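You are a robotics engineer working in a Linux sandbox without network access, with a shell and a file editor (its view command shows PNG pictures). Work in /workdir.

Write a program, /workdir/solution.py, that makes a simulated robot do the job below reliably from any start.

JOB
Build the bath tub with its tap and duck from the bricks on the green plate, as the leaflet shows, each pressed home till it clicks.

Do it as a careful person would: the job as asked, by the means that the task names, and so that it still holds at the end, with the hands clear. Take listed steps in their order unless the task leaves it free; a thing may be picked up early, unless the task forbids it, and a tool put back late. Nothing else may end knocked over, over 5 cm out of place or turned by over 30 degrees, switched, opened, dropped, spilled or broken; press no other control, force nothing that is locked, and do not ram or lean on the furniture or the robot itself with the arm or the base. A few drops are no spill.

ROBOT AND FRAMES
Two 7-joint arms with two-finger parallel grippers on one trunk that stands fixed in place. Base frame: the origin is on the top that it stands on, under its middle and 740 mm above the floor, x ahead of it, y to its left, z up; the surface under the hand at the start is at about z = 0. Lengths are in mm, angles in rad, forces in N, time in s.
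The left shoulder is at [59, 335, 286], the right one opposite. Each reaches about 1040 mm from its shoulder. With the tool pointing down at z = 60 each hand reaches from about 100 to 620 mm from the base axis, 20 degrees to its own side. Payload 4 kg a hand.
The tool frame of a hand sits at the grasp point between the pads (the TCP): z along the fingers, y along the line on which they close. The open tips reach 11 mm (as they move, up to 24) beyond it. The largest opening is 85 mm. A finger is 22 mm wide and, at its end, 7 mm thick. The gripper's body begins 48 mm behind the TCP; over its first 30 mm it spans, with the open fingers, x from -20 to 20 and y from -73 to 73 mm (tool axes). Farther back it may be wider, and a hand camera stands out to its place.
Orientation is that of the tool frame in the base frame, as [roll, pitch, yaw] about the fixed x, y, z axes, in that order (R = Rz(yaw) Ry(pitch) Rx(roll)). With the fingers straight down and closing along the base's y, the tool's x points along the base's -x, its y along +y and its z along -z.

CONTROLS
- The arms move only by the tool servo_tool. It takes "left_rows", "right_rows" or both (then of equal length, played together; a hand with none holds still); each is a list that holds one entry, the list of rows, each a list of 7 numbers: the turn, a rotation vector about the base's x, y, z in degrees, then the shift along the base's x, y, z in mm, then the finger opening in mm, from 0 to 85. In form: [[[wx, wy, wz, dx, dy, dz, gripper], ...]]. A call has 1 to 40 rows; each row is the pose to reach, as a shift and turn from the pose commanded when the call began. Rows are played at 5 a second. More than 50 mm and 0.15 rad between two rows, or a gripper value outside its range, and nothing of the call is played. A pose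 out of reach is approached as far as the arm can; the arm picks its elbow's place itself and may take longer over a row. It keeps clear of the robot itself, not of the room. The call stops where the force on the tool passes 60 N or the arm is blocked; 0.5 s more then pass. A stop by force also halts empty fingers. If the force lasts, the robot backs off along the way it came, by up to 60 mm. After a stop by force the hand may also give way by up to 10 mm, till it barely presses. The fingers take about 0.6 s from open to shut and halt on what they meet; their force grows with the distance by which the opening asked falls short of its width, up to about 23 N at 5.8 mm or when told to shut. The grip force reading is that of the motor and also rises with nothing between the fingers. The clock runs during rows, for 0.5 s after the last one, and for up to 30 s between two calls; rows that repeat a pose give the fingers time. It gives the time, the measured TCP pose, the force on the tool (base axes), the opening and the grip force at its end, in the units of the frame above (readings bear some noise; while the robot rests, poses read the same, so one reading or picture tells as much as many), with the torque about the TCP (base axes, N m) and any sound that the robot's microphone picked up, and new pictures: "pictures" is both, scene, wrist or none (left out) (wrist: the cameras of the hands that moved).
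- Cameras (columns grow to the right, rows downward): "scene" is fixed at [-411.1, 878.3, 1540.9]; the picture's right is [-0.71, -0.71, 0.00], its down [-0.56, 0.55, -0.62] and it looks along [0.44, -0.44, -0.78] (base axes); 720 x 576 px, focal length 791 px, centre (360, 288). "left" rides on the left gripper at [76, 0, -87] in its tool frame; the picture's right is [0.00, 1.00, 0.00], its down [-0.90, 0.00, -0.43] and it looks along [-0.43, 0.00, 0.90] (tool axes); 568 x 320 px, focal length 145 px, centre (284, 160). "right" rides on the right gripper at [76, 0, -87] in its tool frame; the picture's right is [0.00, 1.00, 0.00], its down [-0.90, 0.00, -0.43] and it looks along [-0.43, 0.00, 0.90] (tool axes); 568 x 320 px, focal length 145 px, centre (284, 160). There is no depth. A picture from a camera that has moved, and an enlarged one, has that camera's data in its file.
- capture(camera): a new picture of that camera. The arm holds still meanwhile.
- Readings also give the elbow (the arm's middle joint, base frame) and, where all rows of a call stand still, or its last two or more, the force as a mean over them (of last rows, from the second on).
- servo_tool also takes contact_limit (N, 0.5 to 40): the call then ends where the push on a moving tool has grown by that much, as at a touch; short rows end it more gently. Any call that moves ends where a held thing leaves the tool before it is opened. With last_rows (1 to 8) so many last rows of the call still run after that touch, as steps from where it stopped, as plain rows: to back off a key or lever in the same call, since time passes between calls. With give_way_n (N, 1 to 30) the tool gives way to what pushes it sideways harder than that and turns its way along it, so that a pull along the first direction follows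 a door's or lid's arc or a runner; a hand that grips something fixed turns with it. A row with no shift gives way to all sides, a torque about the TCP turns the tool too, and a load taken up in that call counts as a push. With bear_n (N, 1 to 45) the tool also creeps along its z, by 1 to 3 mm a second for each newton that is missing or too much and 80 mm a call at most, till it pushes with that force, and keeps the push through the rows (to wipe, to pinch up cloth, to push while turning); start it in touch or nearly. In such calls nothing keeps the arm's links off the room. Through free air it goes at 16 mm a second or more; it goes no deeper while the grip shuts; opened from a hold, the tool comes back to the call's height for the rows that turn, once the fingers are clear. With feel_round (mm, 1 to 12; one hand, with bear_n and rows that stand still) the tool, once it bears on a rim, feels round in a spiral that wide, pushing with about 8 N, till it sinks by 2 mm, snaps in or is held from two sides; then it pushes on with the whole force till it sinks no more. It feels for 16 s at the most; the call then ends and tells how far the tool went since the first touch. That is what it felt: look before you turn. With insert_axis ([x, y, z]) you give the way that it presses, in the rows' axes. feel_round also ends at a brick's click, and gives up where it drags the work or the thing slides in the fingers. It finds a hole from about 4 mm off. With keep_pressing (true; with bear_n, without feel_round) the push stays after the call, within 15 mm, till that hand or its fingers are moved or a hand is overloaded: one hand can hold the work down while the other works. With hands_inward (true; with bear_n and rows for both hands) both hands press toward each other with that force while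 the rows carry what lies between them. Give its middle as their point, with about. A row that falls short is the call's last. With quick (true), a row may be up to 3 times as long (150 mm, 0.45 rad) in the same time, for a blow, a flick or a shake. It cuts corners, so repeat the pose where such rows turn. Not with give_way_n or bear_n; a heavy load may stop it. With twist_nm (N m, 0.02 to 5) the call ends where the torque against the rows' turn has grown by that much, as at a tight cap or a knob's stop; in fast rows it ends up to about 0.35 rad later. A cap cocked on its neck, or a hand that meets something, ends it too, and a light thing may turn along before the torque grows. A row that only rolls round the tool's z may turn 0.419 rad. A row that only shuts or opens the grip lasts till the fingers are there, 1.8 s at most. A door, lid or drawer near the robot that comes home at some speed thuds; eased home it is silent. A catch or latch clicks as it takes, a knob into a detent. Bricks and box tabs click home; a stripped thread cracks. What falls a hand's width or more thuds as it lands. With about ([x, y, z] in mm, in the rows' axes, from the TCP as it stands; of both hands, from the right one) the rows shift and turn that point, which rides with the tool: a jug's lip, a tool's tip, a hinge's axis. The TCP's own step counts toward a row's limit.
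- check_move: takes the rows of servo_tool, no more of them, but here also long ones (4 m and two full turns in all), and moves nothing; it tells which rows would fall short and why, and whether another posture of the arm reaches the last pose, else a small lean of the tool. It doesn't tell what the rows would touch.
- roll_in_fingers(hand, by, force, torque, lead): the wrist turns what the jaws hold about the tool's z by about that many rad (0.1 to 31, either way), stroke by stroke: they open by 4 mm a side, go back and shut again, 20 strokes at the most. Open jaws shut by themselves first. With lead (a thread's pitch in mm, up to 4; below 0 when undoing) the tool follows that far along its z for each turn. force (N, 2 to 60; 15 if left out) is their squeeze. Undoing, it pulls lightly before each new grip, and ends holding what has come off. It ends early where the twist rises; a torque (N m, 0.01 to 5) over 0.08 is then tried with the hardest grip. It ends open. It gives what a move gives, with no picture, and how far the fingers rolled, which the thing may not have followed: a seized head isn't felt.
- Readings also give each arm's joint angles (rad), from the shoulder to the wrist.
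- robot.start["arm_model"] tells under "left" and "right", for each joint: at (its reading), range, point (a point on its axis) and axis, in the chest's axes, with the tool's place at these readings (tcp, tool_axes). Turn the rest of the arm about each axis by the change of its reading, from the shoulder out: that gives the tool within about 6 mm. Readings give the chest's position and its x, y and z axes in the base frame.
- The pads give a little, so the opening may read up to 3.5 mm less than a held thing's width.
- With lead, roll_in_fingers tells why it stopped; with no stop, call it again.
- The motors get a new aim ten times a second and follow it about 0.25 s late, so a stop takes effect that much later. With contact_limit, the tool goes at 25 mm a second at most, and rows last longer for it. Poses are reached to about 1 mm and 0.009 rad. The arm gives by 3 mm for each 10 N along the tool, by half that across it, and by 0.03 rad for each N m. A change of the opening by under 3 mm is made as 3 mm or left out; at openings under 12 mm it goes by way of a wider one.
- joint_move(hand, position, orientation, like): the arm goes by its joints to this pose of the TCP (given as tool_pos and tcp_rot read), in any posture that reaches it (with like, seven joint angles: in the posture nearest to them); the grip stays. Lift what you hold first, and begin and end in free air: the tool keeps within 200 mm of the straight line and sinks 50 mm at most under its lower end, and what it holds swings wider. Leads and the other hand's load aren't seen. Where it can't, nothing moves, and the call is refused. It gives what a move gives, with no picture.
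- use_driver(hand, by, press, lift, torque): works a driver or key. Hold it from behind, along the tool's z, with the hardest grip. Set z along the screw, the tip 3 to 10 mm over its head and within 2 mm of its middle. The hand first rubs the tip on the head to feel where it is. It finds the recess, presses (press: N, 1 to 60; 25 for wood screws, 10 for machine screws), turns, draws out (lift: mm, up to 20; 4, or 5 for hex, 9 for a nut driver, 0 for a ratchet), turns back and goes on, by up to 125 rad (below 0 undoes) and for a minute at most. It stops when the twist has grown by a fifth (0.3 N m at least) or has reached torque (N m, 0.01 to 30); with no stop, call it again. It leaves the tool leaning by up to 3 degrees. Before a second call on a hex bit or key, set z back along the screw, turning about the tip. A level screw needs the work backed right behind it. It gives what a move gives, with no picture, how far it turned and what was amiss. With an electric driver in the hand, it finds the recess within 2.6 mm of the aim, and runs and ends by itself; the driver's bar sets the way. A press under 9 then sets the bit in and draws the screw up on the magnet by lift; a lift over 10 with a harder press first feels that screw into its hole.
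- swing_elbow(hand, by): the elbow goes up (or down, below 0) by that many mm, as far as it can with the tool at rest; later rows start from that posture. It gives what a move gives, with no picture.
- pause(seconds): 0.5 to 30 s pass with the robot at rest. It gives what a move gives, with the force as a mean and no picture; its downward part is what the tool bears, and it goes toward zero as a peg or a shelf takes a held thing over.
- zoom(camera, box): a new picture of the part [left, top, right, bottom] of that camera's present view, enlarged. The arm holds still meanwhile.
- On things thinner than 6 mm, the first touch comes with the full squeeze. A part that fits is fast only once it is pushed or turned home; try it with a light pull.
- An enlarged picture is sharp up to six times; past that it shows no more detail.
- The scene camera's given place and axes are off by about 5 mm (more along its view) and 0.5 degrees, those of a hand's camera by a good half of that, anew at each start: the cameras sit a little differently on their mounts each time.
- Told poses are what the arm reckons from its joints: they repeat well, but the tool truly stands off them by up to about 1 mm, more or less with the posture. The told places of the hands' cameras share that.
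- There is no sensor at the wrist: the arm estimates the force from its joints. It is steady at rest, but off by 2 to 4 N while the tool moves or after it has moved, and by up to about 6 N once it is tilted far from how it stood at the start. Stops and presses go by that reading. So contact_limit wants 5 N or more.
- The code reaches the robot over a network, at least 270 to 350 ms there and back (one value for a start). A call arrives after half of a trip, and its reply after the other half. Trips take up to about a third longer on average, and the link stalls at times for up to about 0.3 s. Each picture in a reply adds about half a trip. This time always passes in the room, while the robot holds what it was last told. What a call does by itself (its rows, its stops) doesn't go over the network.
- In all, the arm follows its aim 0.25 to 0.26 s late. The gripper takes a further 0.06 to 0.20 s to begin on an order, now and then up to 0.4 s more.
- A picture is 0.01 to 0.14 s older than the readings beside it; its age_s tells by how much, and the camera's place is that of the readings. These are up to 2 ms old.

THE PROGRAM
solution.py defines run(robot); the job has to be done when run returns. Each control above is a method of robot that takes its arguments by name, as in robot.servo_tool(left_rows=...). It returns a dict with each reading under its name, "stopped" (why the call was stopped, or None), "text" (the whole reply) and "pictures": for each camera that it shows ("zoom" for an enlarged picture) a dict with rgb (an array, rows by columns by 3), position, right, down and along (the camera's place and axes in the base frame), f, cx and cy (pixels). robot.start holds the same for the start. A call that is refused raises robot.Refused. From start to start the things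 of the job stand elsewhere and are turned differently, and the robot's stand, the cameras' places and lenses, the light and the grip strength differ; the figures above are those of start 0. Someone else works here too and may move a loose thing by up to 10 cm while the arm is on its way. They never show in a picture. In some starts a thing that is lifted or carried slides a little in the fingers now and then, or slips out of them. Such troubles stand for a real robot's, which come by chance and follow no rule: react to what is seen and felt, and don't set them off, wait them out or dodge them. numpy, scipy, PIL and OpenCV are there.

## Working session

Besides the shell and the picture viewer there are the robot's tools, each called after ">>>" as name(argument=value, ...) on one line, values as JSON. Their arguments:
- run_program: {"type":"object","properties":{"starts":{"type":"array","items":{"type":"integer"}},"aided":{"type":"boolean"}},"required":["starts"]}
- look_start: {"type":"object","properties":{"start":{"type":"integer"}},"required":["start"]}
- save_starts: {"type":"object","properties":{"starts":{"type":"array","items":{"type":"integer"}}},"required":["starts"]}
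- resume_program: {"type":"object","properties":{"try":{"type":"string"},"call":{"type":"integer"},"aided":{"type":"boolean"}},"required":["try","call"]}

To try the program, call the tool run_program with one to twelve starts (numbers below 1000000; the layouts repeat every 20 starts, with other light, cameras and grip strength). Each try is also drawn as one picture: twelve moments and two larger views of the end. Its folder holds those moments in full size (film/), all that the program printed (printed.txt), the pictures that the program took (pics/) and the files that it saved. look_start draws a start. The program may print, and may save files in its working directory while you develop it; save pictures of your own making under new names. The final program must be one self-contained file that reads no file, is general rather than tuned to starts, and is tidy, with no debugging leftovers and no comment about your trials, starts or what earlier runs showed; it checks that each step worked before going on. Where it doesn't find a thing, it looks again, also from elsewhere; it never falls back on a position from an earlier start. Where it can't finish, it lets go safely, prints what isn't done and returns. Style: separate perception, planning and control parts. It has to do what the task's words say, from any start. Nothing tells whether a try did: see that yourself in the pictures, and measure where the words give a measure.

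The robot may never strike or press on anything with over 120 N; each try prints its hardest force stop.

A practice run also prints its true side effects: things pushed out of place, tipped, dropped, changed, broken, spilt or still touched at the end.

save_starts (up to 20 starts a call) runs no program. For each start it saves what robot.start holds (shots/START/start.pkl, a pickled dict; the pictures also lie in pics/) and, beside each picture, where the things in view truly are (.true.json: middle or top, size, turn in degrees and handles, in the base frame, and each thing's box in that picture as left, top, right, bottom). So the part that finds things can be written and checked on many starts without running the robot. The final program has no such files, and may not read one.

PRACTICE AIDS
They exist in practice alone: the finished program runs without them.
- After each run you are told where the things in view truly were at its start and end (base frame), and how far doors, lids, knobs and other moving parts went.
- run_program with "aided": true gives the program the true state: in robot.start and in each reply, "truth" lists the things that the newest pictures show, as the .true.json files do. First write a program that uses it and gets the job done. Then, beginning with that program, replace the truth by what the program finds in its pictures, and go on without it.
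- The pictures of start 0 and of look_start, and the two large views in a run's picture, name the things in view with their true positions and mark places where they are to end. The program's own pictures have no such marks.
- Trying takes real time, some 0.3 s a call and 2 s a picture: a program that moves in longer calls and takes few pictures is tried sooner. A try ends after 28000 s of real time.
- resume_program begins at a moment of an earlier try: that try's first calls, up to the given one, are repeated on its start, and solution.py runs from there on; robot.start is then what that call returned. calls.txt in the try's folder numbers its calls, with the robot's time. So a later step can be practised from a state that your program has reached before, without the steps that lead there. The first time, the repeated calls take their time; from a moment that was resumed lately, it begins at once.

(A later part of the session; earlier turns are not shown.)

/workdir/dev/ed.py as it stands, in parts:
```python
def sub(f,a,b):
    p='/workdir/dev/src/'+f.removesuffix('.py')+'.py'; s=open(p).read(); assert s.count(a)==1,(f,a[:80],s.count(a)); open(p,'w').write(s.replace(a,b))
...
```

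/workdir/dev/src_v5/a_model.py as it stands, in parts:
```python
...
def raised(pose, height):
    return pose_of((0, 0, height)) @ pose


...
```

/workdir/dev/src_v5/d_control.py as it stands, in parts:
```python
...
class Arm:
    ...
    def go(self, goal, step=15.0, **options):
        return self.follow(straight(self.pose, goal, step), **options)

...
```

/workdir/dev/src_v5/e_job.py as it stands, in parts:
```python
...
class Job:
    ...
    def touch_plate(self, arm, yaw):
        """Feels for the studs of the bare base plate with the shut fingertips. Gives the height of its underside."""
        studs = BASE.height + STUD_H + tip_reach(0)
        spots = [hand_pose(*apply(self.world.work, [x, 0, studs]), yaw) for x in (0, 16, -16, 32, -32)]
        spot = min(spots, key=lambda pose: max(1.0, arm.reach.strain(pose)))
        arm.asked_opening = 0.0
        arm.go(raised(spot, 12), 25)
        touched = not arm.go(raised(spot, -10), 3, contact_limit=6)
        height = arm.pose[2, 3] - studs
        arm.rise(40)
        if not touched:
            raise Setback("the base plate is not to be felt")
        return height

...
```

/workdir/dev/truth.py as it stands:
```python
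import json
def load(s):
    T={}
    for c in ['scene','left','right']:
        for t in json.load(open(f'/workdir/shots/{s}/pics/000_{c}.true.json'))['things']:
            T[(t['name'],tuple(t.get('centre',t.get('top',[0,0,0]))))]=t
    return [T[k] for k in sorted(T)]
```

```bash
cd /workdir; export OMP_NUM_THREADS=1; grep -h MOUNT runs/02[34]_*/log.txt | sed 's/.*MOUNT//' | cut -c1-130 | head -60; echo; grep -n -B12 -A3 "did not get to its goal" runs/024_start415/log.txt | cut -c1-260 | head -60
```

```text
 [-2.84, 1.42, 3.74] r[-0.24, -0.15, 0.02] plate [343.4, 76.3, 6.4] yaw-68.7 t0.0 misfit 0.53
 [-2.71, -0.78, -0.56] r[-0.19, -0.06, 0.02] plate [343.6, 77.3, 6.0] yaw-68.4 t0.0 misfit 0.33
 [0.03, 0.05, -2.85] r[0.15, -0.18, -0.12] plate [408.9, 97.2, 6.1] yaw-10.9 t0.0 misfit 0.44
 [-1.26, -0.38, 1.32] r[0.1, -0.06, 0.0] plate [407.9, 98.4, 5.8] yaw-10.9 t0.0 misfit 0.45
 [-2.02, 3.3, -0.14] r[-0.07, 0.06, 0.14] plate [402.4, 40.0, 6.3] yaw162.7 t0.0 misfit 0.28
 [1.61, 1.48, -1.28] r[-0.24, 0.15, 0.05] plate [402.5, 40.5, 5.8] yaw163.0 t0.0 misfit 0.31
 [13.49, -25.76, -10.92] r[0.03, 1.75, -2.94] plate [351.3, 5.2, 5.8] yaw93.1 t0.0 misfit 30.09
 [-1.6, -1.06, 0.95] r[-0.03, 0.23, 0.13] plate [372.9, -47.7, 5.8] yaw90.4 t0.0 misfit 0.40
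 [1.1, 0.7, -0.58] r[0.12, 0.11, 0.03] plate [371.1, -47.9, 5.9] yaw90.6 t0.0 misfit 0.27
 [0.64, 0.75, 1.98] r[-0.19, 0.03, 0.01] plate [338.9, 51.5, 6.1] yaw139.4 t0.0 misfit 0.39
 [-1.78, -0.37, -4.01] r[-0.2, -0.21, -0.06] plate [339.3, 52.6, 5.5] yaw139.4 t0.0 misfit 0.37
 [2.99, -0.71, -2.74] r[0.13, 0.03, -0.07] plate [370.6, 132.7, 5.3] yaw-164.8 t0.0 misfit 0.32
 [-1.64, -3.01, 4.39] r[-0.2, -0.18, -0.05] plate [372.3, 133.5, 6.1] yaw-165.3 t0.0 misfit 0.37
 [-1.84, 0.02, -4.9] r[-0.1, 0.14, 0.06] plate [405.8, -16.7, 5.7] yaw148.2 t0.0 misfit 0.48
 [2.01, -1.13, -0.94] r[0.26, 0.19, 0.03] plate [405.4, -15.4, 5.3] yaw148.3 t0.0 misfit 0.30
 [1.72, -0.75, 0.12] r[-0.05, -0.16, -0.12] plate [396.1, 75.0, 6.7] yaw59.8 t0.0 misfit 0.49
 [-0.35, -2.21, -5.47] r[-0.22, 0.02, 0.01] plate [396.6, 73.6, 6.1] yaw59.6 t0.0 misfit 0.46
 [0.6, -0.14, 2.39] r[-0.12, 0.12, 0.04] plate [366.9, -9.5, 6.0] yaw136.1 t0.0 misfit 0.30
 [-2.2, -1.81, -0.0] r[-0.0, 0.09, 0.09] plate [365.9, -10.9, 6.6] yaw136.1 t0.0 misfit 0.18
 [-4.23, 2.61, 7.95] r[0.33, 0.19, 0.49] plate [237.6, 31.0, 6.1] yaw153.3 t0.0 misfit 4.16
 [-4.3, 2.57, 7.99] r[0.33, 0.2, 0.43] plate [237.7, 31.1, 6.1] yaw153.4 t0.0 misfit 4.07
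 [-3.98, 2.56, 8.03] r[0.34, 0.15, 0.5] plate [238.1, 31.2, 6.1] yaw153.3 t0.0 misfit 4.16
 [-4.2, 2.49, 8.19] r[0.33, 0.21, 0.43] plate [238.0, 31.3, 6.1] yaw153.4 t0.0 misfit 4.07
 [-2.5, -2.76, 5.61] r[0.32, 0.3, 0.19] plate [244.2, 30.2, 6.0] yaw153.6 t0.0 misfit 0.47
 [-0.85, -0.22, -7.43] r[0.05, -0.0, 0.02] plate [244.8, 30.6, 5.9] yaw153.4 t0.0 misfit 0.62
 [1.92, -0.28, 1.28] r[-0.19, 0.07, -0.01] plate [376.3, 6.4, 5.9] yaw9.8 t0.0 misfit 0.21
 [2.97, -1.94, -1.63] r[0.07, -0.03, -0.08] plate [375.1, 6.0, 6.0] yaw9.7 t0.0 misfit 0.38
 [0.25, 1.41, 0.98] r[0.18, -0.16, -0.09] plate [332.8, 1.5, 5.6] yaw-149.9 t0.0 misfit 0.40
 [0.62, -0.74, 3.16] r[0.1, -0.36, -0.18] plate [331.9, 1.5, 5.5] yaw-149.5 t0.0 misfit 0.34
 [-1.36, -0.67, -2.86] r[-0.16, -0.06, -0.05] plate [354.6, 40.7, 5.5] yaw-20.4 t0.0 misfit 0.43
 [0.38, -2.37, -3.76] r[-0.01, -0.06, -0.05] plate [354.1, 41.1, 6.0] yaw-20.2 t0.0 misfit 0.46
 [0.15, -2.1, 7.81] r[0.12, -0.08, -0.04] plate [357.8, 15.3, 5.9] yaw-92.2 t0.0 misfit 0.65
 [0.87, -2.29, 8.26] r[-0.1, 0.05, -0.01] plate [358.0, 14.9, 6.0] yaw-92.4 t0.0 misfit 0.69
 [-0.38, -0.55, 0.94] r[0.05, -0.06, -0.02] plate [401.0, -1.8, 6.2] yaw-172.7 t0.0 misfit 0.23
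 [0.89, -1.24, 0.07] r[-0.08, 0.09, 0.03] plate [401.5, -1.7, 6.0] yaw-172.4 t0.0 misfit 0.51
 [-4.28, -0.84, -2.06] r[0.12, 0.06, 0.13] plate [398.7, 15.0, 5.0] yaw-42.1 t0.0 misfit 0.41
 [-0.51, 3.15, 0.92] r[-0.28, -0.07, -0.03] plate [399.6, 16.2, 5.6] yaw-42.5 t0.0 misfit 0.58
 [2.86, 1.29, 5.36] r[-0.0, -0.09, -0.11] plate [349.5, 15.3, 6.0] yaw23.5 t0.0 misfit 0.45
 [0.23, -2.04, -3.24] r[0.03, -0.11, -0.09] plate [348.9, 15.4, 5.7] yaw23.1 t0.0 misfit 0.57
 [-0.77, -1.4, 4.49] r[-0.14, 0.0, 0.01] plate [356.6, 7.4, 6.0] yaw13.0 t0.0 misfit 0.37
 [0.47, 2.36, -1.98] r[-0.16, -0.08, -0.05] plate [355.2, 7.0, 6.0] yaw12.9 t0.0 misfit 0.22
 [-0.97, -1.06, 2.48] r[-0.45, 0.08, 0.09] plate [272.2, 68.9, 5.8] yaw172.5 t0.0 misfit 0.31
 [0.64, -2.48, -1.19] r[0.17, 0.02, -0.01] plate [271.9, 69.9, 6.1] yaw172.5 t0.0 misfit 0.26
 [-2.77, 1.5, -4.54] r[0.03, -0.15, -0.0] plate [414.2, 9.2, 5.7] yaw127.6 t0.0 misfit 0.50
 [-1.85, 0.37, 5.36] r[0.25, 0.21, 0.14] plate [413.6, 9.7, 6.0] yaw127.3 t0.0 misfit 0.45
 [-1.95, -0.78, -2.25] r[0.1, -0.07, 0.02] plate [409.6, 96.8, 5.9] yaw-10.4 t0.0 misfit 0.50
 [-0.47, -0.2, -4.82] r[-0.13, 0.05, 0.02] plate [411.0, 98.8, 5.9] yaw-10.4 t0.0 misfit 0.40
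 [-1.98, 1.43, 3.11] r[-0.05, -0.13, 0.0] plate [322.6, 23.9, 5.9] yaw89.4 t0.0 misfit 0.37
 [-0.86, 0.38, -6.08] r[-0.36, -0.11, -0.04] plate [323.6, 24.4, 5.8] yaw89.4 t0.0 misfit 0.51
 [0.36, -0.18, -0.37] r[-0.06, 0.2, 0.09] plate [243.4, 30.0, 5.6] yaw153.5 t0.0 misfit 0.28
 [2.16, -2.87, 3.73] r[0.13, 0.01, -0.04] plate [243.1, 31.1, 5.7] yaw152.9 t0.0 misfit 0.34
 [-2.94, -0.73, 0.77] r[-0.03, 0.04, 0.08] plate [272.1, 68.5, 5.6] yaw-7.9 t0.0 misfit 0.24
 [-0.11, 1.09, -1.04] r[-0.12, 0.03, 0.01] plate [272.0, 68.9, 5.8] yaw-7.6 t0.0 misfit 0.13

472-[378 692s p148]   . l 5r [0.0, 0.0, 50.0] -> [349.6, 60.0, 169.8] yaw-42.5 t1.1 F[ 1.1  0.  -2.2] o46.4 g0.1   
473-[378 692s p148] secure; clicks 1
474-[380 692s p150]   work [397.9, 17.3, 5.6] yaw-42.2 t0.4 moved [-0.22, -0.52, -0.1] r[-0.02, 0.03, -0.18] 0.71/0.55 n861
475-[380 692s p150]   piece [-0.06, -0.05, -0.19] r[0.01, -0.01, -0.1] 0.71/0.24 n167
476-[380 692s p150] built 10
477-[380 692s p150] ===== 10 grey 2x3 plate
478-[380 692s p150] approach
479-[380 692s p150] plan right grey 2x3 plate at [178.9, 366.1, 0.0] yaw135.4 t0.0 s0.51  direct=True open46 tool [184.6, 360.5, 24.5] yaw135.4 t0.0
480-[381 699s p150]   . l 23r [-99.7, 499.9, 160.2] -> [249.7, 559.4, 329.7] yaw48.6 t0.2 F[ 0.9 -2.  -0.6] o46.4 g0.0   [-0.6, -0.0, 0.3, 1.8, 0.0, 1.4, 0.0]
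481-[382 706s p150]   . r 27r [143.9, 620.4, -181.3] -> [393.9, 60.1, 149.1] yaw104.0 t0.4 F[ 0.1 -1.4  1.3] o46.4 g0.0   [0.4, 0.8, -1.0, 1.5, 0.7, 1.2, 0.4]
482-[383 708s p150]   . r 10r [-142.0, 133.4, -60.0] -> [251.5, 193.6, 88.1] yaw135.4 t0.4 F[ 0.3 -1.3  1.6] o46.4 g0.0   
483-[384 713s p150]   . r 31r [-66.9, 166.9, -13.6] -> [205.8, 318.6, 292.2] yaw135.5 t0.2 F[ 1.2 -1.6 -0.3] o46.4 g0.1   [1.3, 1.1, -0.9, 0.0, 0.9, 2.0, 1.0]
484:[384 713s p150] SETBACK in approach : the right arm did not get to its goal
485-[384 713s p150] take_stock
486-[385 716s p150]   . r 10r [65.4, -167.7, 0.0] -> [271.2, 150.8, 292.5] yaw135.4 t0.2 F[-0.1  0.3 -0.2] o85.0 g0.0   
487-[386 722s p150]   . r 22r [17.8, -420.8, 51.5] -> [289.1, -269.8, 344.1] yaw0.3 t0.3 F[ 0.  -0.3  0.1] o85.0 g0.2   [-0.7, -0.2, -0.7, 1.9, -0.2, 1.4, 0.0]
```

```bash
cd /workdir; export OMP_NUM_THREADS=1; cat dev/lib.py; time python dev/t_plan.py | cut -c1-400
```

```text
import sys,glob,json,re,os
sys.path.insert(0,'/workdir/dev')
import numpy as np, cv2
from PIL import Image
src=''.join(open(f).read() for f in sorted(glob.glob('/workdir/dev/src/*.py')))
exec(compile(src,'/tmp/joined.py','exec'),globals()); open('/tmp/joined.py','w').write(src)
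def pic(path):
    d=json.load(open(path[:-4]+'.json')); d={k:np.array(v) if isinstance(v,list) else v for k,v in d.items()}
    d['rgb']=np.array(Image.open(path).convert('RGB')); return d
def save(ims,cols,path='/tmp/m0.png',scale=1):
    h=max(i.shape[0] for i in ims); w=max(i.shape[1] for i in ims); rows=(len(ims)+cols-1)//cols
    out=np.zeros((rows*h,cols*w,3),np.uint8)
    for k,i in enumerate(ims):
        if i.ndim==2: i=np.dstack([i]*3)
        out[(k//cols)*h:(k//cols)*h+i.shape[0],(k%cols)*w:(k%cols)*w+i.shape[1]]=np.clip(i,0,255)
    if scale!=1: out=cv2.resize(out,None,fx=scale,fy=scale,interpolation=cv2.INTER_AREA)
    Image.fromarray(out).save(path)
def stitch(ps):
    x0=[-p['cx'] for p in ps]; y0=[-p['cy'] for p in ps]; X=min(x0); Y=min(y0)
    out=np.zeros((int(round(max(y0)-Y))+320,int(round(max(x0)-X))+568,3),np.uint8)
    for p,x,y in zip(ps,x0,y0): out[int(round(y-Y)):int(round(y-Y))+320,int(round(x-X)):int(round(x-X))+568]=p['rgb']
    return dict(ps[0],rgb=out,cx=-X,cy=-Y)
def pics(run):
    d=f'/workdir/runs/{run}/pics/'
    return [d+f for f in sorted(os.listdir(d),key=lambda f:int(f.split('_')[0])) if f.endswith('.png') and not f.startswith('000')]
def draw(view,parts,pose,scale=2):
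    im=cv2.resize(view.rgb,None,fx=scale,fy=scale,interpolation=cv2.INTER_CUBIC).clip(0,255).astype(np.uint8)
    rows=visible_edges(view,parts,pose)
    for p in (view.project(apply(pose,rows[:,:3]))+.5)*scale-.5: cv2.circle(im,tuple(np.round(p*8).astype(int)),8,(0,255,0),-1,cv2.LINE_AA,3)
    return im
def mounts(run):
    out=[]
    for l in open(f'/workdir/runs/{run}/log.txt'):
        m=re.search(r'MOUNT (\[.*?\]) r(\[.*?\])',l)
        if m: out.append(pose_of(eval(m.group(1)),np.radians(eval(m.group(2)))))
    return dict(r=out[0],l=out[1])
def tool_at(run,call):
    last=None
    for l in open(f'/workdir/runs/{run}/log.txt'):
        m=re.match(r'\[(\d+) .*?\]   \. ([lr]) .*? -> (\[.*?\]) yaw(\S+) .* o(\S+) ',l)
        if m and int(m.group(1))<=call: last=m
    return last.group(2),float(last.group(5))
CAM=np.eye(4); CAM[:3,:3]=np.array([[0,1,0],[-0.9,0,-0.43],[-0.43,0,0.9]]).T; CAM[:3,:3]=Rotation.from_matrix(CAM[:3,:3]).as_matrix(); CAM[:3,3]=[76,0,-87]
def views_at(run,call,ordinals):
    side,op=tool_at(run,call); P=pics(run); vs=[]
    for i in ordinals:
        p=pic(P[i-1]); tool=View(p).told@inverse(CAM)
        vs.append(View(p,mounts(run)[side],[(tool,lo-1.5,hi+1.5) for lo,hi in hand_boxes(op)[:-1]]))
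    return vs,tool
def show(p): return f"{np.round(p[:3,3],2).tolist()} r{np.round(np.degrees(rotvec_of(p)),1).tolist()}"
def unpack(d):
    v=View.__new__(View); v.__dict__.update(d); v.rgb=v.rgb.astype(np.float32); return v
NAMES={'pink round':FOOT,'white two-by-eight':WHITE_8,'white two-by-four':WHITE_4,'white two-by-two':WHITE_2,'light blue':WATER,'grey round':PIPE,'grey two-by-three':SPOUT,'yellow two-by-three':BODY,'orange':BEAK,'yellow two-by-two':HEAD}
def kind_of(t): return next((k for n,k in NAMES.items() if t['name'].startswith(n)),None)
def crop(views,point,half=60,out=200):
    v=views[0]; p=stitch([dict(rgb=w.rgb.astype(np.uint8),cx=w.centre[0]+.5,cy=w.centre[1]+.5) for w in views]); px=v.project(np.array(point,float))-v.centre+[p['cx'],p['cy']]
    s=half/v.pixel_size(np.array(point,float))*2/out
    return cv2.warpAffine(p['rgb'],np.array([[s,0,px[0]-s*out/2],[0,s,px[1]-s*out/2]]),(out,out),flags=cv2.WARP_INVERSE_MAP|cv2.INTER_LINEAR)
0 3.4s [] L [L lean9 pink round brick [352, 457]->[410, 160]] L R R L L L [L lean17 light blue 2x4 plate [484, 364]->[390, 220]] R R L R L L R
1 3.2s [] L [L lean9 pink round brick [293, 528]->[390, 220]] L R R R L L R L R [L lean34 grey 2x3 plate [172, 437]->[350, 240]] R L L R
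2 2.9s [] L L R L R [R lean9 white 2x4 brick [334, -426]->[350, -240]] L L L L R [L lean43 grey 2x3 plate [169, 277]->[330, 220]] R [L lean9 yellow 2x3 brick [316, 417]->[350, 240]] R L R
3 3.3s [] L [L lean9 pink round brick [352, 414]->[370, 220]] R R R R [R78 lean9 white 2x4 brick [336, -357]->[370, -220]] L L L R L R R L R
4 4.2s [] L [L lean17 pink round brick [280, 424]->[350, 260]] R R R L [R lean26 white 2x4 brick [217, -408]->[350, -240]] L R [L lean9 light blue 2x4 plate [488, 316]->[410, 200]] L R [R lean9 grey round brick [331, -397]->[350, -240]] L R R L R
5 2.8s [] L L R L R L L L R L [L lean34 grey 2x3 plate [172, 424]->[350, 240]] R [L lean9 yellow 2x3 brick [364, 408]->[350, 240]] R L R
6 3.4s [] L R R L L L L L R [R lean9 grey round brick [303, -367]->[350, -240]] L [R lean17 grey 2x3 plate [158, 315]->[330, 220]] R [L lean9 yellow 2x3 brick [370, 380]->[350, 240]] R L R
7 4.8s [] L [L lean9 pink round brick [361, 337]->[330, 160]] R R R R [R lean9 white 2x4 brick [330, -348]->[330, -220]] L [L lean0 light blue 2x4 plate [477, 338]->[410, 240]] L [L lean9 light blue 2x4 plate [184, -314]->[330, -220]] L R L [L lean43 grey 2x3 plate [170, 330]->[330, 220]] R L [R lean9 orange 2x3 plate [351, -418]->[350, -240]] L R
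8 4.2s [] L [L lean9 pink round brick [299, 447]->[330, 200]] R [R lean9 white 2x8 brick [388, -313]->[370, -220]] L L L R L L L [R lean17 grey round brick [297, -361]->[350, -240]] L [R lean9 grey 2x3 plate [161, 288]->[330, 220]] R L L R
9 3.0s ['yellow 2x2 brick'] L L R L R R L [L lean0 light blue 2x4 plate [430, 368]->[390, 220]] R R L [L62 lean26 grey 2x3 plate [160, 376]->[330, 220]] R [L lean17 yellow 2x3 brick [274, 441]->[350, 240]] R [L lean17 orange 2x3 plate [165, -348]->[330, -220]] L NONE
10 4.5s [] L [L lean9 pink round brick [351, 390]->[350, 240]] R R L R [R lean9 white 2x4 brick [348, -350]->[350, -240]] L L L R [R lean17 grey round brick [237, -421]->[350, -240]] L [R62 lean9 grey 2x3 plate [160, 348]->[330, 220]] R [L lean9 yellow 2x3 brick [382, 316]->[350, 240]] R L R
11 3.6s [] L [L lean9 pink round brick [322, 339]->[390, 220]] L R R L L L L L L R L [R lean9 orange 2x3 plate [358, -356]->[350, -240]] L R
12 4.0s [] R [L lean9 pink round brick [311, 498]->[330, 220]] R R R L [R lean9 white 2x4 brick [360, -341]->[390, -220]] R L [L lean0 light blue 2x4 plate [473, 420]->[390, 220]] R R L [L lean17 grey 2x3 plate [192, 483]->[350, 240]] R [L lean17 yellow 2x3 brick [271, 380]->[350, 240]] R L R
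13 2.8s ['yellow 2x2 brick'] L L R R L [R lean17 white 2x4 brick [265, -374]->[350, -220]] L R [L78 lean0 light blue 2x4 plate [468, 355]->[410, 200]] L L L R R L NONE
14 4.5s [] L [L lean9 pink round brick [358, 415]->[350, 240]] R R R L [R lean9 white 2x4 brick [349, -347]->[370, -220]] L L L R [R lean26 grey round brick [203, -406]->[350, -240]] L [R62 lean9 grey 2x3 plate [160, 285]->[330, 220]] R [L lean26 yellow 2x3 brick [268, 421]->[350, 240]] R L R
15 4.4s [] L [L lean17 pink round brick [266, 410]->[350, 260]] R L R L L L L R [R lean17 grey round brick [282, -370]->[350, -240]] L R [L lean9 yellow 2x3 brick [329, 420]->[350, 240]] R [R62 lean26 orange 2x3 plate [200, -415]->[350, -240]] L R
16 3.7s [] L [L lean9 pink round brick [318, 421]->[350, 240]] R L R L L L L R L [L62 lean34 grey 2x3 plate [160, 355]->[330, 220]] R [L lean17 yellow 2x3 brick [243, 413]->[350, 240]] R [R lean43 orange 2x3 plate [161, -421]->[350, -240]] L R
17 4.5s [] L [L lean9 pink round brick [381, 378]->[350, 240]] R R L41 R [R78 lean9 white 2x4 brick [304, -367]->[350, -240]] L L L R [R lean9 grey round brick [362, -359]->[350, -240]] L [R62 lean9 grey 2x3 plate [176, 296]->[330, 220]] R [L62 lean9 yellow 2x3 brick [320, 415]->[350, 240]] R L L
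18 3.1s ['grey round brick'] [L lean9 pink round brick [332, 425]->[370, 200]] R L R R L [R lean17 white 2x4 brick [275, -404]->[350, -240]] L L L R NONE R L L R
19 2.8s ['grey round brick'] L L R L R L L [L lean0 light blue 2x4 plate [467, 314]->[410, 200]] L [R lean9 grey round brick [294, -418]->[350, -240]] L NONE R R L R
real	1m16.678s
user	1m16.211s
sys	0m0.297s
```

```bash
cd /workdir; cat > /tmp/beside.py <<'E'
import glob,re,math
rows=[]
for f in sorted(glob.glob('runs/0[12]*_start*/log.txt')):
    L=open(f).read().split('\n')
    for i,l in enumerate(L):
        m=re.search(r'plan (left|right) (.*?) at .* tool \[(.*?)\] yaw(\S+) t(\S+)',l)
        if not m: continue
        x,y,z=map(float,m.group(3).split(','))
        oy=-335 if m.group(1)=='left' else 335
        d=math.hypot(x-59,y-oy)
        if d<175:
            res='?'
            for k in L[i+1:i+40]:
                if 'SETBACK' in k: res=k.split('SETBACK')[1][:70]; break
                if k.endswith('] pick'): res='pick'; break
                if '] plan' in k: res='replan'; break
            rows.append((round(d),f.split('/')[1],m.group(1),m.group(2),round(x),round(y),m.group(4),m.group(5),res))
for r in sorted(rows):
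    if r[-1]!='replan': print(*r)
E
python /tmp/beside.py
```

```text
104 023_start410 right grey 2x3 plate 163 348 -9.5 8.6 pick
105 014_start110 right grey 2x3 plate 163 347 -10.2 8.6 pick
106 018_start216 right grey 2x3 plate 164 342 -50.5 39.1 pick
106 019_start316 right grey 2x3 plate 165 342 -50.8 38.9 pick
107 014_start106 right grey 2x3 plate 163 311 -44.3 17.2 pick
107 023_start406 right grey 2x3 plate 163 310 -44.5 17.2 pick
107 024_start416 right grey 2x3 plate 165 342 -50.1 38.9 pick
110 019_start309 left orange 2x3 plate 168 -344 34.1 17.2 pick
111 024_start429 left orange 2x3 plate 170 -344 33.1 17.2 pick
112 023_start409 left orange 2x3 plate 171 -345 33.6 17.2 pick
113 013_start7 right grey 2x3 plate 172 328 -38.6 8.6 pick
113 017_start114 right grey 2x3 plate 160 284 -23.1 0.0 pick
113 018_start209 left orange 2x3 plate 171 -345 33.3 17.2 pick
114 018_start207 right grey 2x3 plate 172 328 -39.1 8.6 pick
115 014_start108 right grey 2x3 plate 166 292 38.5 17.2 pick
115 023_start408 right grey 2x3 plate 166 293 38.5 17.2 pick
115 024_start414 right grey 2x3 plate 162 284 -23.6 8.6 pick
116 017_start114 right grey 2x3 plate 163 283 -23.4 8.6 pick
116 019_start314 right grey 2x3 plate 163 284 -23.4 8.6 pick
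121 022_start112 left grey round brick 161 -270 -140.5 33.1 pick
124 014_start117 right grey 2x3 plate 176 296 -30.1 0.0 pick
124 024_start418 left light blue 2x4 plate 183 -335 -46.6 0.0 pick
124 024_start438 left light blue 2x4 plate 183 -336 -46.7 0.0 pick
125 013_start18 left light blue 2x4 plate 184 -336 -46.9 0.0 pick
125 019_start317 right grey 2x3 plate 177 295 -30.2 8.6 pick
126 018_start218 left light blue 2x4 plate 185 -336 -46.8 0.0 pick
127 017_start104 right grey 2x3 plate 186 331 4.0 0.0 pick
127 019_start302 right grey 2x3 plate 173 281 40.6 17.2 pick
127 019_start304 right grey 2x3 plate 186 332 3.5 0.0 pick
127 023_start404 right grey 2x3 plate 186 330 3.6 0.0 pick
127 024_start417 right grey 2x3 plate 179 295 -30.1 8.6 pick
128 013_start7 left light blue 2x4 plate 185 -310 -106.8 8.6 pick
128 018_start207 left light blue 2x4 plate 184 -311 -107.1 8.6 pick
128 023_start407 left light blue 2x4 plate 185 -311 -106.8 8.6 pick
128 024_start415 right grey 2x3 plate 185 360 135.4 0.0  in approach : the right arm did not get to its goal
129 018_start215 right grey 2x3 plate 185 359 135.1 0.0 pick
129 024_start415 right grey 2x3 plate 186 360 -44.5 0.0 pick
131 014_start102 right grey 2x3 plate 182 289 41.1 8.6 pick
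134 023_start409 left grey round brick 157 -243 14.0 0.0 pick
134 024_start429 left grey round brick 156 -242 13.5 0.0 pick
135 018_start209 left grey round brick 158 -242 -76.4 0.0 pick
135 019_start309 left grey round brick 156 -241 -75.7 0.0 pick
139 024_start415 left white 2x4 brick 135 -219 52.8 0.0 pick
140 014_start113 right grey 2x3 plate 182 267 105.6 0.0 pick
143 024_start413 right grey 2x3 plate 182 263 15.5 0.0 pick
145 023_start405 right yellow 2x2 brick 183 261 19.6 0.0 pick
146 017_start105 right yellow 2x2 brick 185 260 19.3 0.0 pick
149 023_start403 right grey 2x3 plate 196 276 -46.2 7.2 pick
152 017_start113 right grey 2x3 plate 186 252 105.7 0.0 pick
153 018_start209 right grey round brick 199 273 5.0 0.0 pick
153 018_start215 left white 2x4 brick 196 -267 46.8 6.2 pick
153 019_start309 right grey round brick 199 273 5.1 0.0 pick
154 014_start108 left orange 2x3 plate 210 -363 -92.9 7.3 pick
154 019_start312 left grey round brick 212 -355 -46.8 0.0 pick
154 023_start409 right grey round brick 200 272 95.0 0.0 pick
154 024_start415 left white 2x4 brick 197 -266 46.5 6.6 pick
154 024_start429 right grey round brick 200 272 94.8 0.0 pick
155 024_start412 left grey round brick 213 -355 -46.1 0.0 pick
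156 013_start1 right grey round brick 214 349 3.6 7.6 pick
156 014_start112 left grey round brick 214 -357 -46.4 0.0 pick
156 019_start302 right grey round brick 118 190 -15.6 0.0 pick
156 023_start402 right grey round brick 118 190 -15.4 0.0 pick
157 014_start102 right grey round brick 117 190 -14.9 0.0 pick
157 017_start114 left grey round brick 202 -400 -95.1 17.2 pick
157 018_start201 right grey round brick 216 340 99.3 23.3 pick
157 018_start201 right grey round brick 216 348 115.9 13.3  in approach : the right arm did not get to its goal
157 018_start212 left grey round brick 215 -354 -46.9 0.0 pick
158 013_start0 right yellow 2x2 brick 184 239 11.9 0.0 pick
158 019_start300 right yellow 2x2 brick 184 239 11.9 0.0 pick
158 019_start314 left grey round brick 203 -398 -94.9 17.2 pick
158 023_start400 right yellow 2x2 brick 185 239 11.8 0.0 pick
159 018_start219 right grey 2x3 plate 218 347 -33.6 5.4 pick
160 014_start112 right grey round brick 212 287 59.9 14.0 pick
160 018_start212 right grey round brick 213 289 60.0 13.6 pick
161 014_start112 right grey round brick 214 291 36.7 13.5 pick
161 018_start212 right grey round brick 214 291 37.0 13.7 pick
162 023_start403 right grey 2x3 plate 204 264 -45.7 7.7  in approach : the grey 2x3 plate is not where it was
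163 014_start103 right grey 2x3 plate 206 264 -45.8 7.0  in approach : the grey 2x3 plate is not where it was
163 014_start103 right grey 2x3 plate 206 264 -45.8 7.2  in approach : the grey 2x3 plate is not where it was
163 014_start103 right grey 2x3 plate 206 264 -45.9 7.0  in approach : the grey 2x3 plate is not where it was
163 014_start103 right grey 2x3 plate 206 264 -45.9 7.2  in approach : the grey 2x3 plate is not where it was
163 014_start103 right grey 2x3 plate 206 264 -46.0 6.4  in approach : the grey 2x3 plate is not where it was
163 014_start103 right grey 2x3 plate 206 264 -46.1 6.7  in approach : the grey 2x3 plate is not where it was
163 014_start103 right grey 2x3 plate 206 265 -45.7 7.1  in approach : the grey 2x3 plate is not where it was
163 014_start103 right grey 2x3 plate 206 265 -45.8 7.1  in approach : the grey 2x3 plate is not where it was
163 018_start203 right grey 2x3 plate 206 264 -46.1 7.4 pick
163 019_start312 right grey round brick 216 289 -31.0 13.9 pick
163 024_start412 right grey round brick 216 291 -30.8 13.2 pick
163 024_start423 right grey 2x3 plate 205 264 -45.8 6.4 pick
165 021_start116 left white 2x4 brick 200 -248 -72.8 0.0 pick
166 024_start416 left white 2x4 brick 200 -247 -72.7 0.0 pick
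170 017_start113 left orange 2x3 plate 201 -241 -4.2 0.0 pick
171 013_start18 right yellow 2x2 brick 194 229 21.6 0.0 pick
171 014_start113 left orange 2x3 plate 202 -241 -4.1 0.0 pick
171 018_start218 right yellow 2x2 brick 193 229 21.4 0.0 pick
171 024_start413 left orange 2x3 plate 202 -241 -3.8 0.0 pick
172 014_start102 left grey round brick 229 -308 -1.8 7.6 pick
172 018_start216 left white 2x4 brick 197 -232 -72.7 0.0 pick
172 019_start316 left white 2x4 brick 196 -232 -72.5 0.0 pick
172 024_start418 right yellow 2x2 brick 194 228 21.4 0.0 pick
173 014_start106 left orange 2x3 plate 223 -280 32.8 10.5 pick
173 018_start203 left orange 2x3 plate 213 -257 -79.3 11.6 pick
173 023_start406 left orange 2x3 plate 223 -280 32.4 10.4 pick
173 024_start423 left orange 2x3 plate 212 -256 -79.6 11.7 pick
173 024_start438 right yellow 2x2 brick 195 228 21.0 0.0 pick
174 023_start402 left grey round brick 231 -308 -1.6 1.3 pick
174 023_start403 left orange 2x3 plate 208 -246 -81.4 15.4 pick
174 024_start438 right yellow 2x2 brick 195 227 110.7 0.0 pick
175 019_start302 left grey round brick 232 -309 -1.9 0.8 pick
```

```bash
cd /workdir; python - <<'E'
import sys; sys.path.insert(0,'/workdir/dev')
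from ed import *
sub('e_job.py','arm.go(raised(spot, 12), 25)','arm.go(raised(spot, 18), 25)')
sub('e_job.py','arm.go(raised(spot, -10), 3, contact_limit=6)','arm.go(raised(spot, -22), 3, contact_limit=6)')
E
diff -r dev/src dev/src_v5; dev/make.sh; grep -n -A12 "\] calibrate" runs/024_start413/log.txt | cut -c1-200 | sed -n 1,60p
```

```text
diff -r dev/src/e_job.py dev/src_v5/e_job.py
182,183c182,183
<         arm.go(raised(spot, 18), 25)
<         touched = not arm.go(raised(spot, -22), 3, contact_limit=6)
---
>         arm.go(raised(spot, 12), 25)
>         touched = not arm.go(raised(spot, -10), 3, contact_limit=6)
2218 solution.py
6:[10 15s p6] calibrate
7-[11 22s p6]   . l 14r [-38.8, 289.8, -14.2] -> [250.2, 559.5, 330.1] yaw48.4 t0.3 F[0.5 0.2 0.1] o85.0 g0.1   [-0.3, -0.0, 0.5, 1.8, 0.0, 1.4, 0.0]
8-[12 26s p6]   . r 17r [83.9, 272.7, -193.4] -> [372.9, 3.4, 149.6] yaw-42.4 t0.2 F[ 1.  -0.1  1.2] o85.0 g0.1   [1.0, 0.5, 0.3, 1.7, -0.2, 0.9, -1.4]
9-[15 32s p8]   . r 16r [-2.9, 24.7, 0.4] -> [370.0, 28.0, 150.5] yaw48.7 t0.1 F[ 1.7 -0.4  0.7] o85.0 g0.1   [0.8, 0.6, -0.1, 1.6, 0.1, 0.9, -0.1]
10-[18 35s p10]   . r 5r [-11.3, -11.7, -89.9] -> [358.6, 16.2, 60.4] yaw49.4 t0.3 F[-0.1 -1.1 -0.1] o0.0 g21.9   
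11-[19 38s p10]   . r 9r [0.1, 0.1, -21.8] -> [359.0, 16.5, 40.4] yaw49.4 t0.3 F[ 1.3 -0.5  1. ] o0.0 g22.0 stopped in row 9 (right hand): the force on the tool changed by as much as was asked; the co
12-[20 39s p10]   . r 4r [0.0, 0.0, 40.0] -> [358.9, 16.6, 80.2] yaw49.4 t0.3 F[1.1 1.1 0.6] o0.0 g22.4   
13-[21 44s p10]   . r 18r [-14.2, 10.9, 69.8] -> [344.9, 27.5, 150.0] yaw140.6 t0.1 F[ 2.  -1.5  1. ] o85.0 g0.1   [0.5, 0.6, -0.6, 1.7, 0.4, 1.0, 1.2]
14-[23 44s p12] MOUNT [0.15, -2.1, 7.81] r[0.12, -0.08, -0.04] plate [357.8, 15.3, 5.9] yaw-92.2 t0.0 misfit 0.65
15:[23 44s p12] calibrate
16-[24 50s p12]   . r 22r [2.2, -521.5, 147.4] -> [346.6, -493.9, 298.1] yaw-10.0 t0.0 F[1.  0.3 1.5] o85.0 g0.0   [-0.4, 0.1, 0.1, 1.8, -0.0, 1.3, 0.4]
17-[25 53s p12]   . r 8r [-96.4, -66.3, 31.9] -> [250.2, -560.0, 329.7] yaw-48.9 t0.3 F[ 2.2 -0.7  1.7] o85.0 g0.0   
18-[26 58s p12]   . l 25r [157.8, -446.1, -144.9] -> [407.7, 113.2, 185.1] yaw-106.0 t0.2 F[ 0.1 -0.8  0.8] o85.0 g0.1   [0.4, 0.4, -0.3, 1.8, 0.1, 1.0, 1.2]
19-[27 61s p12]   . l 7r [-63.4, -109.9, -35.1] -> [344.2, 3.5, 150.0] yaw-138.5 t0.4 F[0.7 0.6 0.8] o85.0 g0.0   
20-[30 66s p14]   . l 16r [25.6, -3.9, 0.0] -> [370.0, -0.2, 150.0] yaw-46.4 t0.3 F[ 0.8 -0.3  1.1] o85.0 g0.0   [0.8, 0.5, 0.0, 1.7, -0.0, 0.9, 0.0]
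21-[33 69s p16]   . l 5r [-9.8, 14.2, -89.1] -> [360.0, 14.1, 60.7] yaw-46.4 t0.1 F[ 0.1 -0.1 -0.5] o0.0 g21.7   
22-[34 72s p16]   . l 9r [0.2, -0.1, -21.8] -> [360.8, 13.6, 40.5] yaw-46.9 t0.2 F[ 1.1 -0.9  2.2] o0.0 g16.7   
23-[35 73s p16]   . l 4r [0.0, 0.0, 40.0] -> [360.4, 13.4, 79.4] yaw-46.9 t0.2 F[ 0.2  0.3 -0.9] o0.0 g21.9   
24-[35 73s p16] SETBACK in calibrate : the base plate is not to be felt
25-[35 73s p16] take_stock
26-[36 78s p16]   . l 17r [-71.4, 256.6, 264.6] -> [289.2, 270.3, 343.4] yaw0.0 t0.2 F[-0.1 -0.3 -0.2] o85.0 g0.1   [0.5, -0.2, 0.2, 1.9, 0.0, 1.4, -0.3]
27-[37 81s p16]   . r 14r [38.8, 290.0, 14.3] -> [289.1, -270.0, 344.1] yaw0.2 t0.4 F[ 0.7 -0.4  2. ] o85.0 g0.2   [-0.1, -0.2, -0.3, 1.9, -0.0, 1.4, -0.2]
28:[43 81s p22] calibrate
29-[44 88s p22]   . r 14r [-38.9, -290.2, -14.1] -> [250.2, -560.5, 329.7] yaw-48.6 t0.2 F[1.  1.1 1.6] o85.0 g0.0   [-0.5, -0.0, 0.3, 1.8, 0.0, 1.4, 0.0]
30-[45 94s p22]   . l 23r [56.6, -266.8, -193.4] -> [345.6, 3.1, 150.2] yaw-138.0 t0.1 F[ 2.4 -1.4  0.5] o85.0 g0.1   [0.8, 0.5, -0.1, 1.8, 0.1, 0.9, 1.5]
31-[48 99s p24]   . l 16r [24.3, -3.6, -0.2] -> [370.3, -0.2, 150.4] yaw-46.4 t0.2 F[ 0.4  0.2 -0.3] o85.0 g0.0   [1.0, 0.5, 0.3, 1.7, -0.2, 0.9, 0.2]
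32-[51 102s p26]   . l 5r [-10.2, 14.4, -89.5] -> [359.4, 14.8, 60.3] yaw-46.4 t0.1 F[ 0.9 -0.3 -0.8] o0.0 g21.6   
33-[52 105s p26]   . l 9r [0.7, -0.6, -21.4] -> [360.6, 13.8, 40.4] yaw-46.4 t0.4 F[0.4 0.2 2.7] o0.0 g21.5   
34-[53 106s p26]   . l 4r [0.0, 0.0, 40.0] -> [360.8, 14.1, 79.7] yaw-46.4 t0.4 F[-0.1 -1.3  0.6] o0.0 g21.5   
35-[53 106s p26] SETBACK in calibrate : the base plate is not to be felt
36-[53 106s p26] take_stock
37-[54 111s p26]   . l 17r [-71.8, 255.9, 264.3] -> [288.5, 269.8, 343.5] yaw0.0 t0.1 F[0.5 0.3 0.5] o85.0 g0.1   [0.9, -0.2, 0.5, 1.9, 0.1, 1.4, -0.4]
38-[55 114s p26]   . r 14r [38.8, 290.5, 14.3] -> [289.1, -270.2, 344.1] yaw-0.0 t0.3 F[ 0.8 -0.6 -0.5] o85.0 g0.0   [-0.0, -0.2, -0.2, 1.9, -0.0, 1.4, -0.2]
39:[61 114s p32] calibrate
40-[62 122s p32]   . r 14r [-38.9, -290.0, -14.1] -> [250.1, -560.2, 330.0] yaw-48.8 t0.3 F[0.9 0.8 1.1] o85.0 g0.2   [-0.5, -0.0, 0.3, 1.8, 0.0, 1.4, 0.0]
41-[63 127s p32]   . l 23r [57.4, -266.4, -193.5] -> [346.0, 3.4, 150.0] yaw-138.2 t0.2 F[1.4 0.1 0.8] o85.0 g0.0   [1.0, 0.5, 0.3, 1.8, -0.1, 0.9, 1.7]
42-[66 132s p34]   . l 16r [24.0, -3.8, 0.0] -> [369.9, -0.7, 150.2] yaw-46.2 t0.1 F[ 1.3  1.  -0.4] o85.0 g0.0   [1.3, 0.6, 0.7, 1.7, -0.4, 1.0, 0.4]
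43-[69 135s p36]   . l 5r [-9.9, 14.7, -89.4] -> [360.1, 14.2, 60.7] yaw-46.5 t0.2 F[ 1.2 -0.2  1.5] o0.0 g21.5   
44-[70 138s p36]   . l 9r [-0.1, -0.2, -21.9] -> [360.1, 13.9, 40.3] yaw-46.4 t0.1 F[0.4 0.3 4.3] o0.0 g17.2   
45-[71 140s p36]   . l 4r [0.0, 0.0, 40.0] -> [359.8, 13.8, 78.3] yaw-46.5 t0.1 F[ 1.5 -0.2  0. ] o0.0 g21.6   
46-[71 140s p36] SETBACK in calibrate : the base plate is not to be felt
47-[71 140s p36] take_stock
48-[72 144s p36]   . l 17r [-70.8, 256.2, 265.7] -> [289.6, 270.4, 344.8] yaw-0.0 t0.3 F[ 1.5 -0.8 -0.2] o85.0 g0.2   [1.3, -0.3, 0.8, 1.9, 0.2, 1.5, -0.6]
49-[73 148s p36]   . r 14r [38.9, 290.2, 14.0] -> [289.6, -270.0, 344.2] yaw-0.3 t0.4 F[ 1.5 -0.8  1.2] o85.0 g0.1   [-0.0, -0.2, -0.2, 1.9, -0.0, 1.4, -0.2]
50:[79 148s p42] calibrate
51-[80 155s p42]   . r 14r [-39.4, -290.2, -14.2] -> [249.8, -560.4, 329.6] yaw-48.5 t0.3 F[1.4 0.3 2.5] o85.0 g0.0   [-0.5, -0.0, 0.4, 1.8, 0.0, 1.3, 0.0]
52-[81 160s p42]   . l 23r [56.0, -266.6, -194.8] -> [345.3, 3.0, 149.1] yaw-138.3 t0.1 F[-0.3 -0.1  0.1] o85.0 g0.0   [1.3, 0.5, 0.6, 1.8, -0.3, 0.9, 1.9]
53-[84 165s p44]   . l 16r [24.4, -3.2, 0.9] -> [369.8, 0.1, 150.6] yaw-46.4 t0.1 F[ 0.2 -0.8 -0.3] o85.0 g0.1   [1.4, 0.7, 1.0, 1.8, -0.6, 1.1, 0.6]
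54-[87 168s p46]   . l 5r [-9.8, 14.3, -89.7] -> [360.0, 14.8, 60.8] yaw-46.2 t0.2 F[ 1.5 -0.3  0.5] o0.0 g21.6   
55-[88 171s p46]   . l 9r [-0.0, -0.4, -21.9] -> [360.2, 14.3, 40.7] yaw-46.2 t0.1 F[0.8 0.6 3.6] o0.0 g17.2   
56-[89 173s p46]   . l 4r [0.0, 0.0, 40.0] -> [360.1, 14.1, 78.7] yaw-46.5 t0.2 F[ 0.8 -0.6 -0.4] o0.0 g22.5   
57-[89 173s p46] SETBACK in calibrate : the base plate is not to be felt
58-[89 173s p46] take_stock
59-[90 177s p46]   . l 17r [-71.1, 255.9, 265.3] -> [288.7, 270.3, 343.7] yaw0.2 t0.2 F[ 0.9 -0.6  0.2] o85.0 g0.0   [2.1, 0.4, 2.4, 1.9, -0.3, 1.5, 0.3]
60-[91 184s p46]   . joint_move left [288.8, 270.5, 343.8] yaw0.1 t0.4 [0.2, -0.2, -0.0, 1.9, -0.0, 1.4, -0.2] 
61-[92 188s p46]   . r 14r [39.2, 290.4, 14.4] -> [289.4, -269.6, 344.3] yaw-0.1 t0.2 F[-0.6  0.1  1.7] o85.0 g0.1   [-0.1, -0.2, -0.3, 1.9, -0.0, 1.4, -0.2]
62:[98 188s p52] calibrate
63-[99 195s p52]   . r 14r [-39.2, -290.6, -14.3] -> [250.0, -560.0, 329.8] yaw-48.5 t0.3 F[0.6 0.1 2. ] o85.0 g0.0   [-0.5, -0.0, 0.3, 1.8, 0.0, 1.4, 0.0]
64-[100 200s p52]   . l 23r [56.9, -266.8, -193.8] -> [344.8, 3.6, 150.0] yaw-137.8 t0.1 F[ 0.6 -0.1  0.9] o85.0 g0.1   [0.5, 0.5, -0.4, 1.8, 0.3, 0.9, 1.3]
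65-[103 206s p54]   . l 16r [24.9, -3.9, 0.0] -> [370.5, -0.7, 150.3] yaw-46.8 t0.3 F[0.  0.7 0. ] o85.0 g0.1   [0.8, 0.5, -0.0, 1.7, 0.0, 0.9, -0.0]
```

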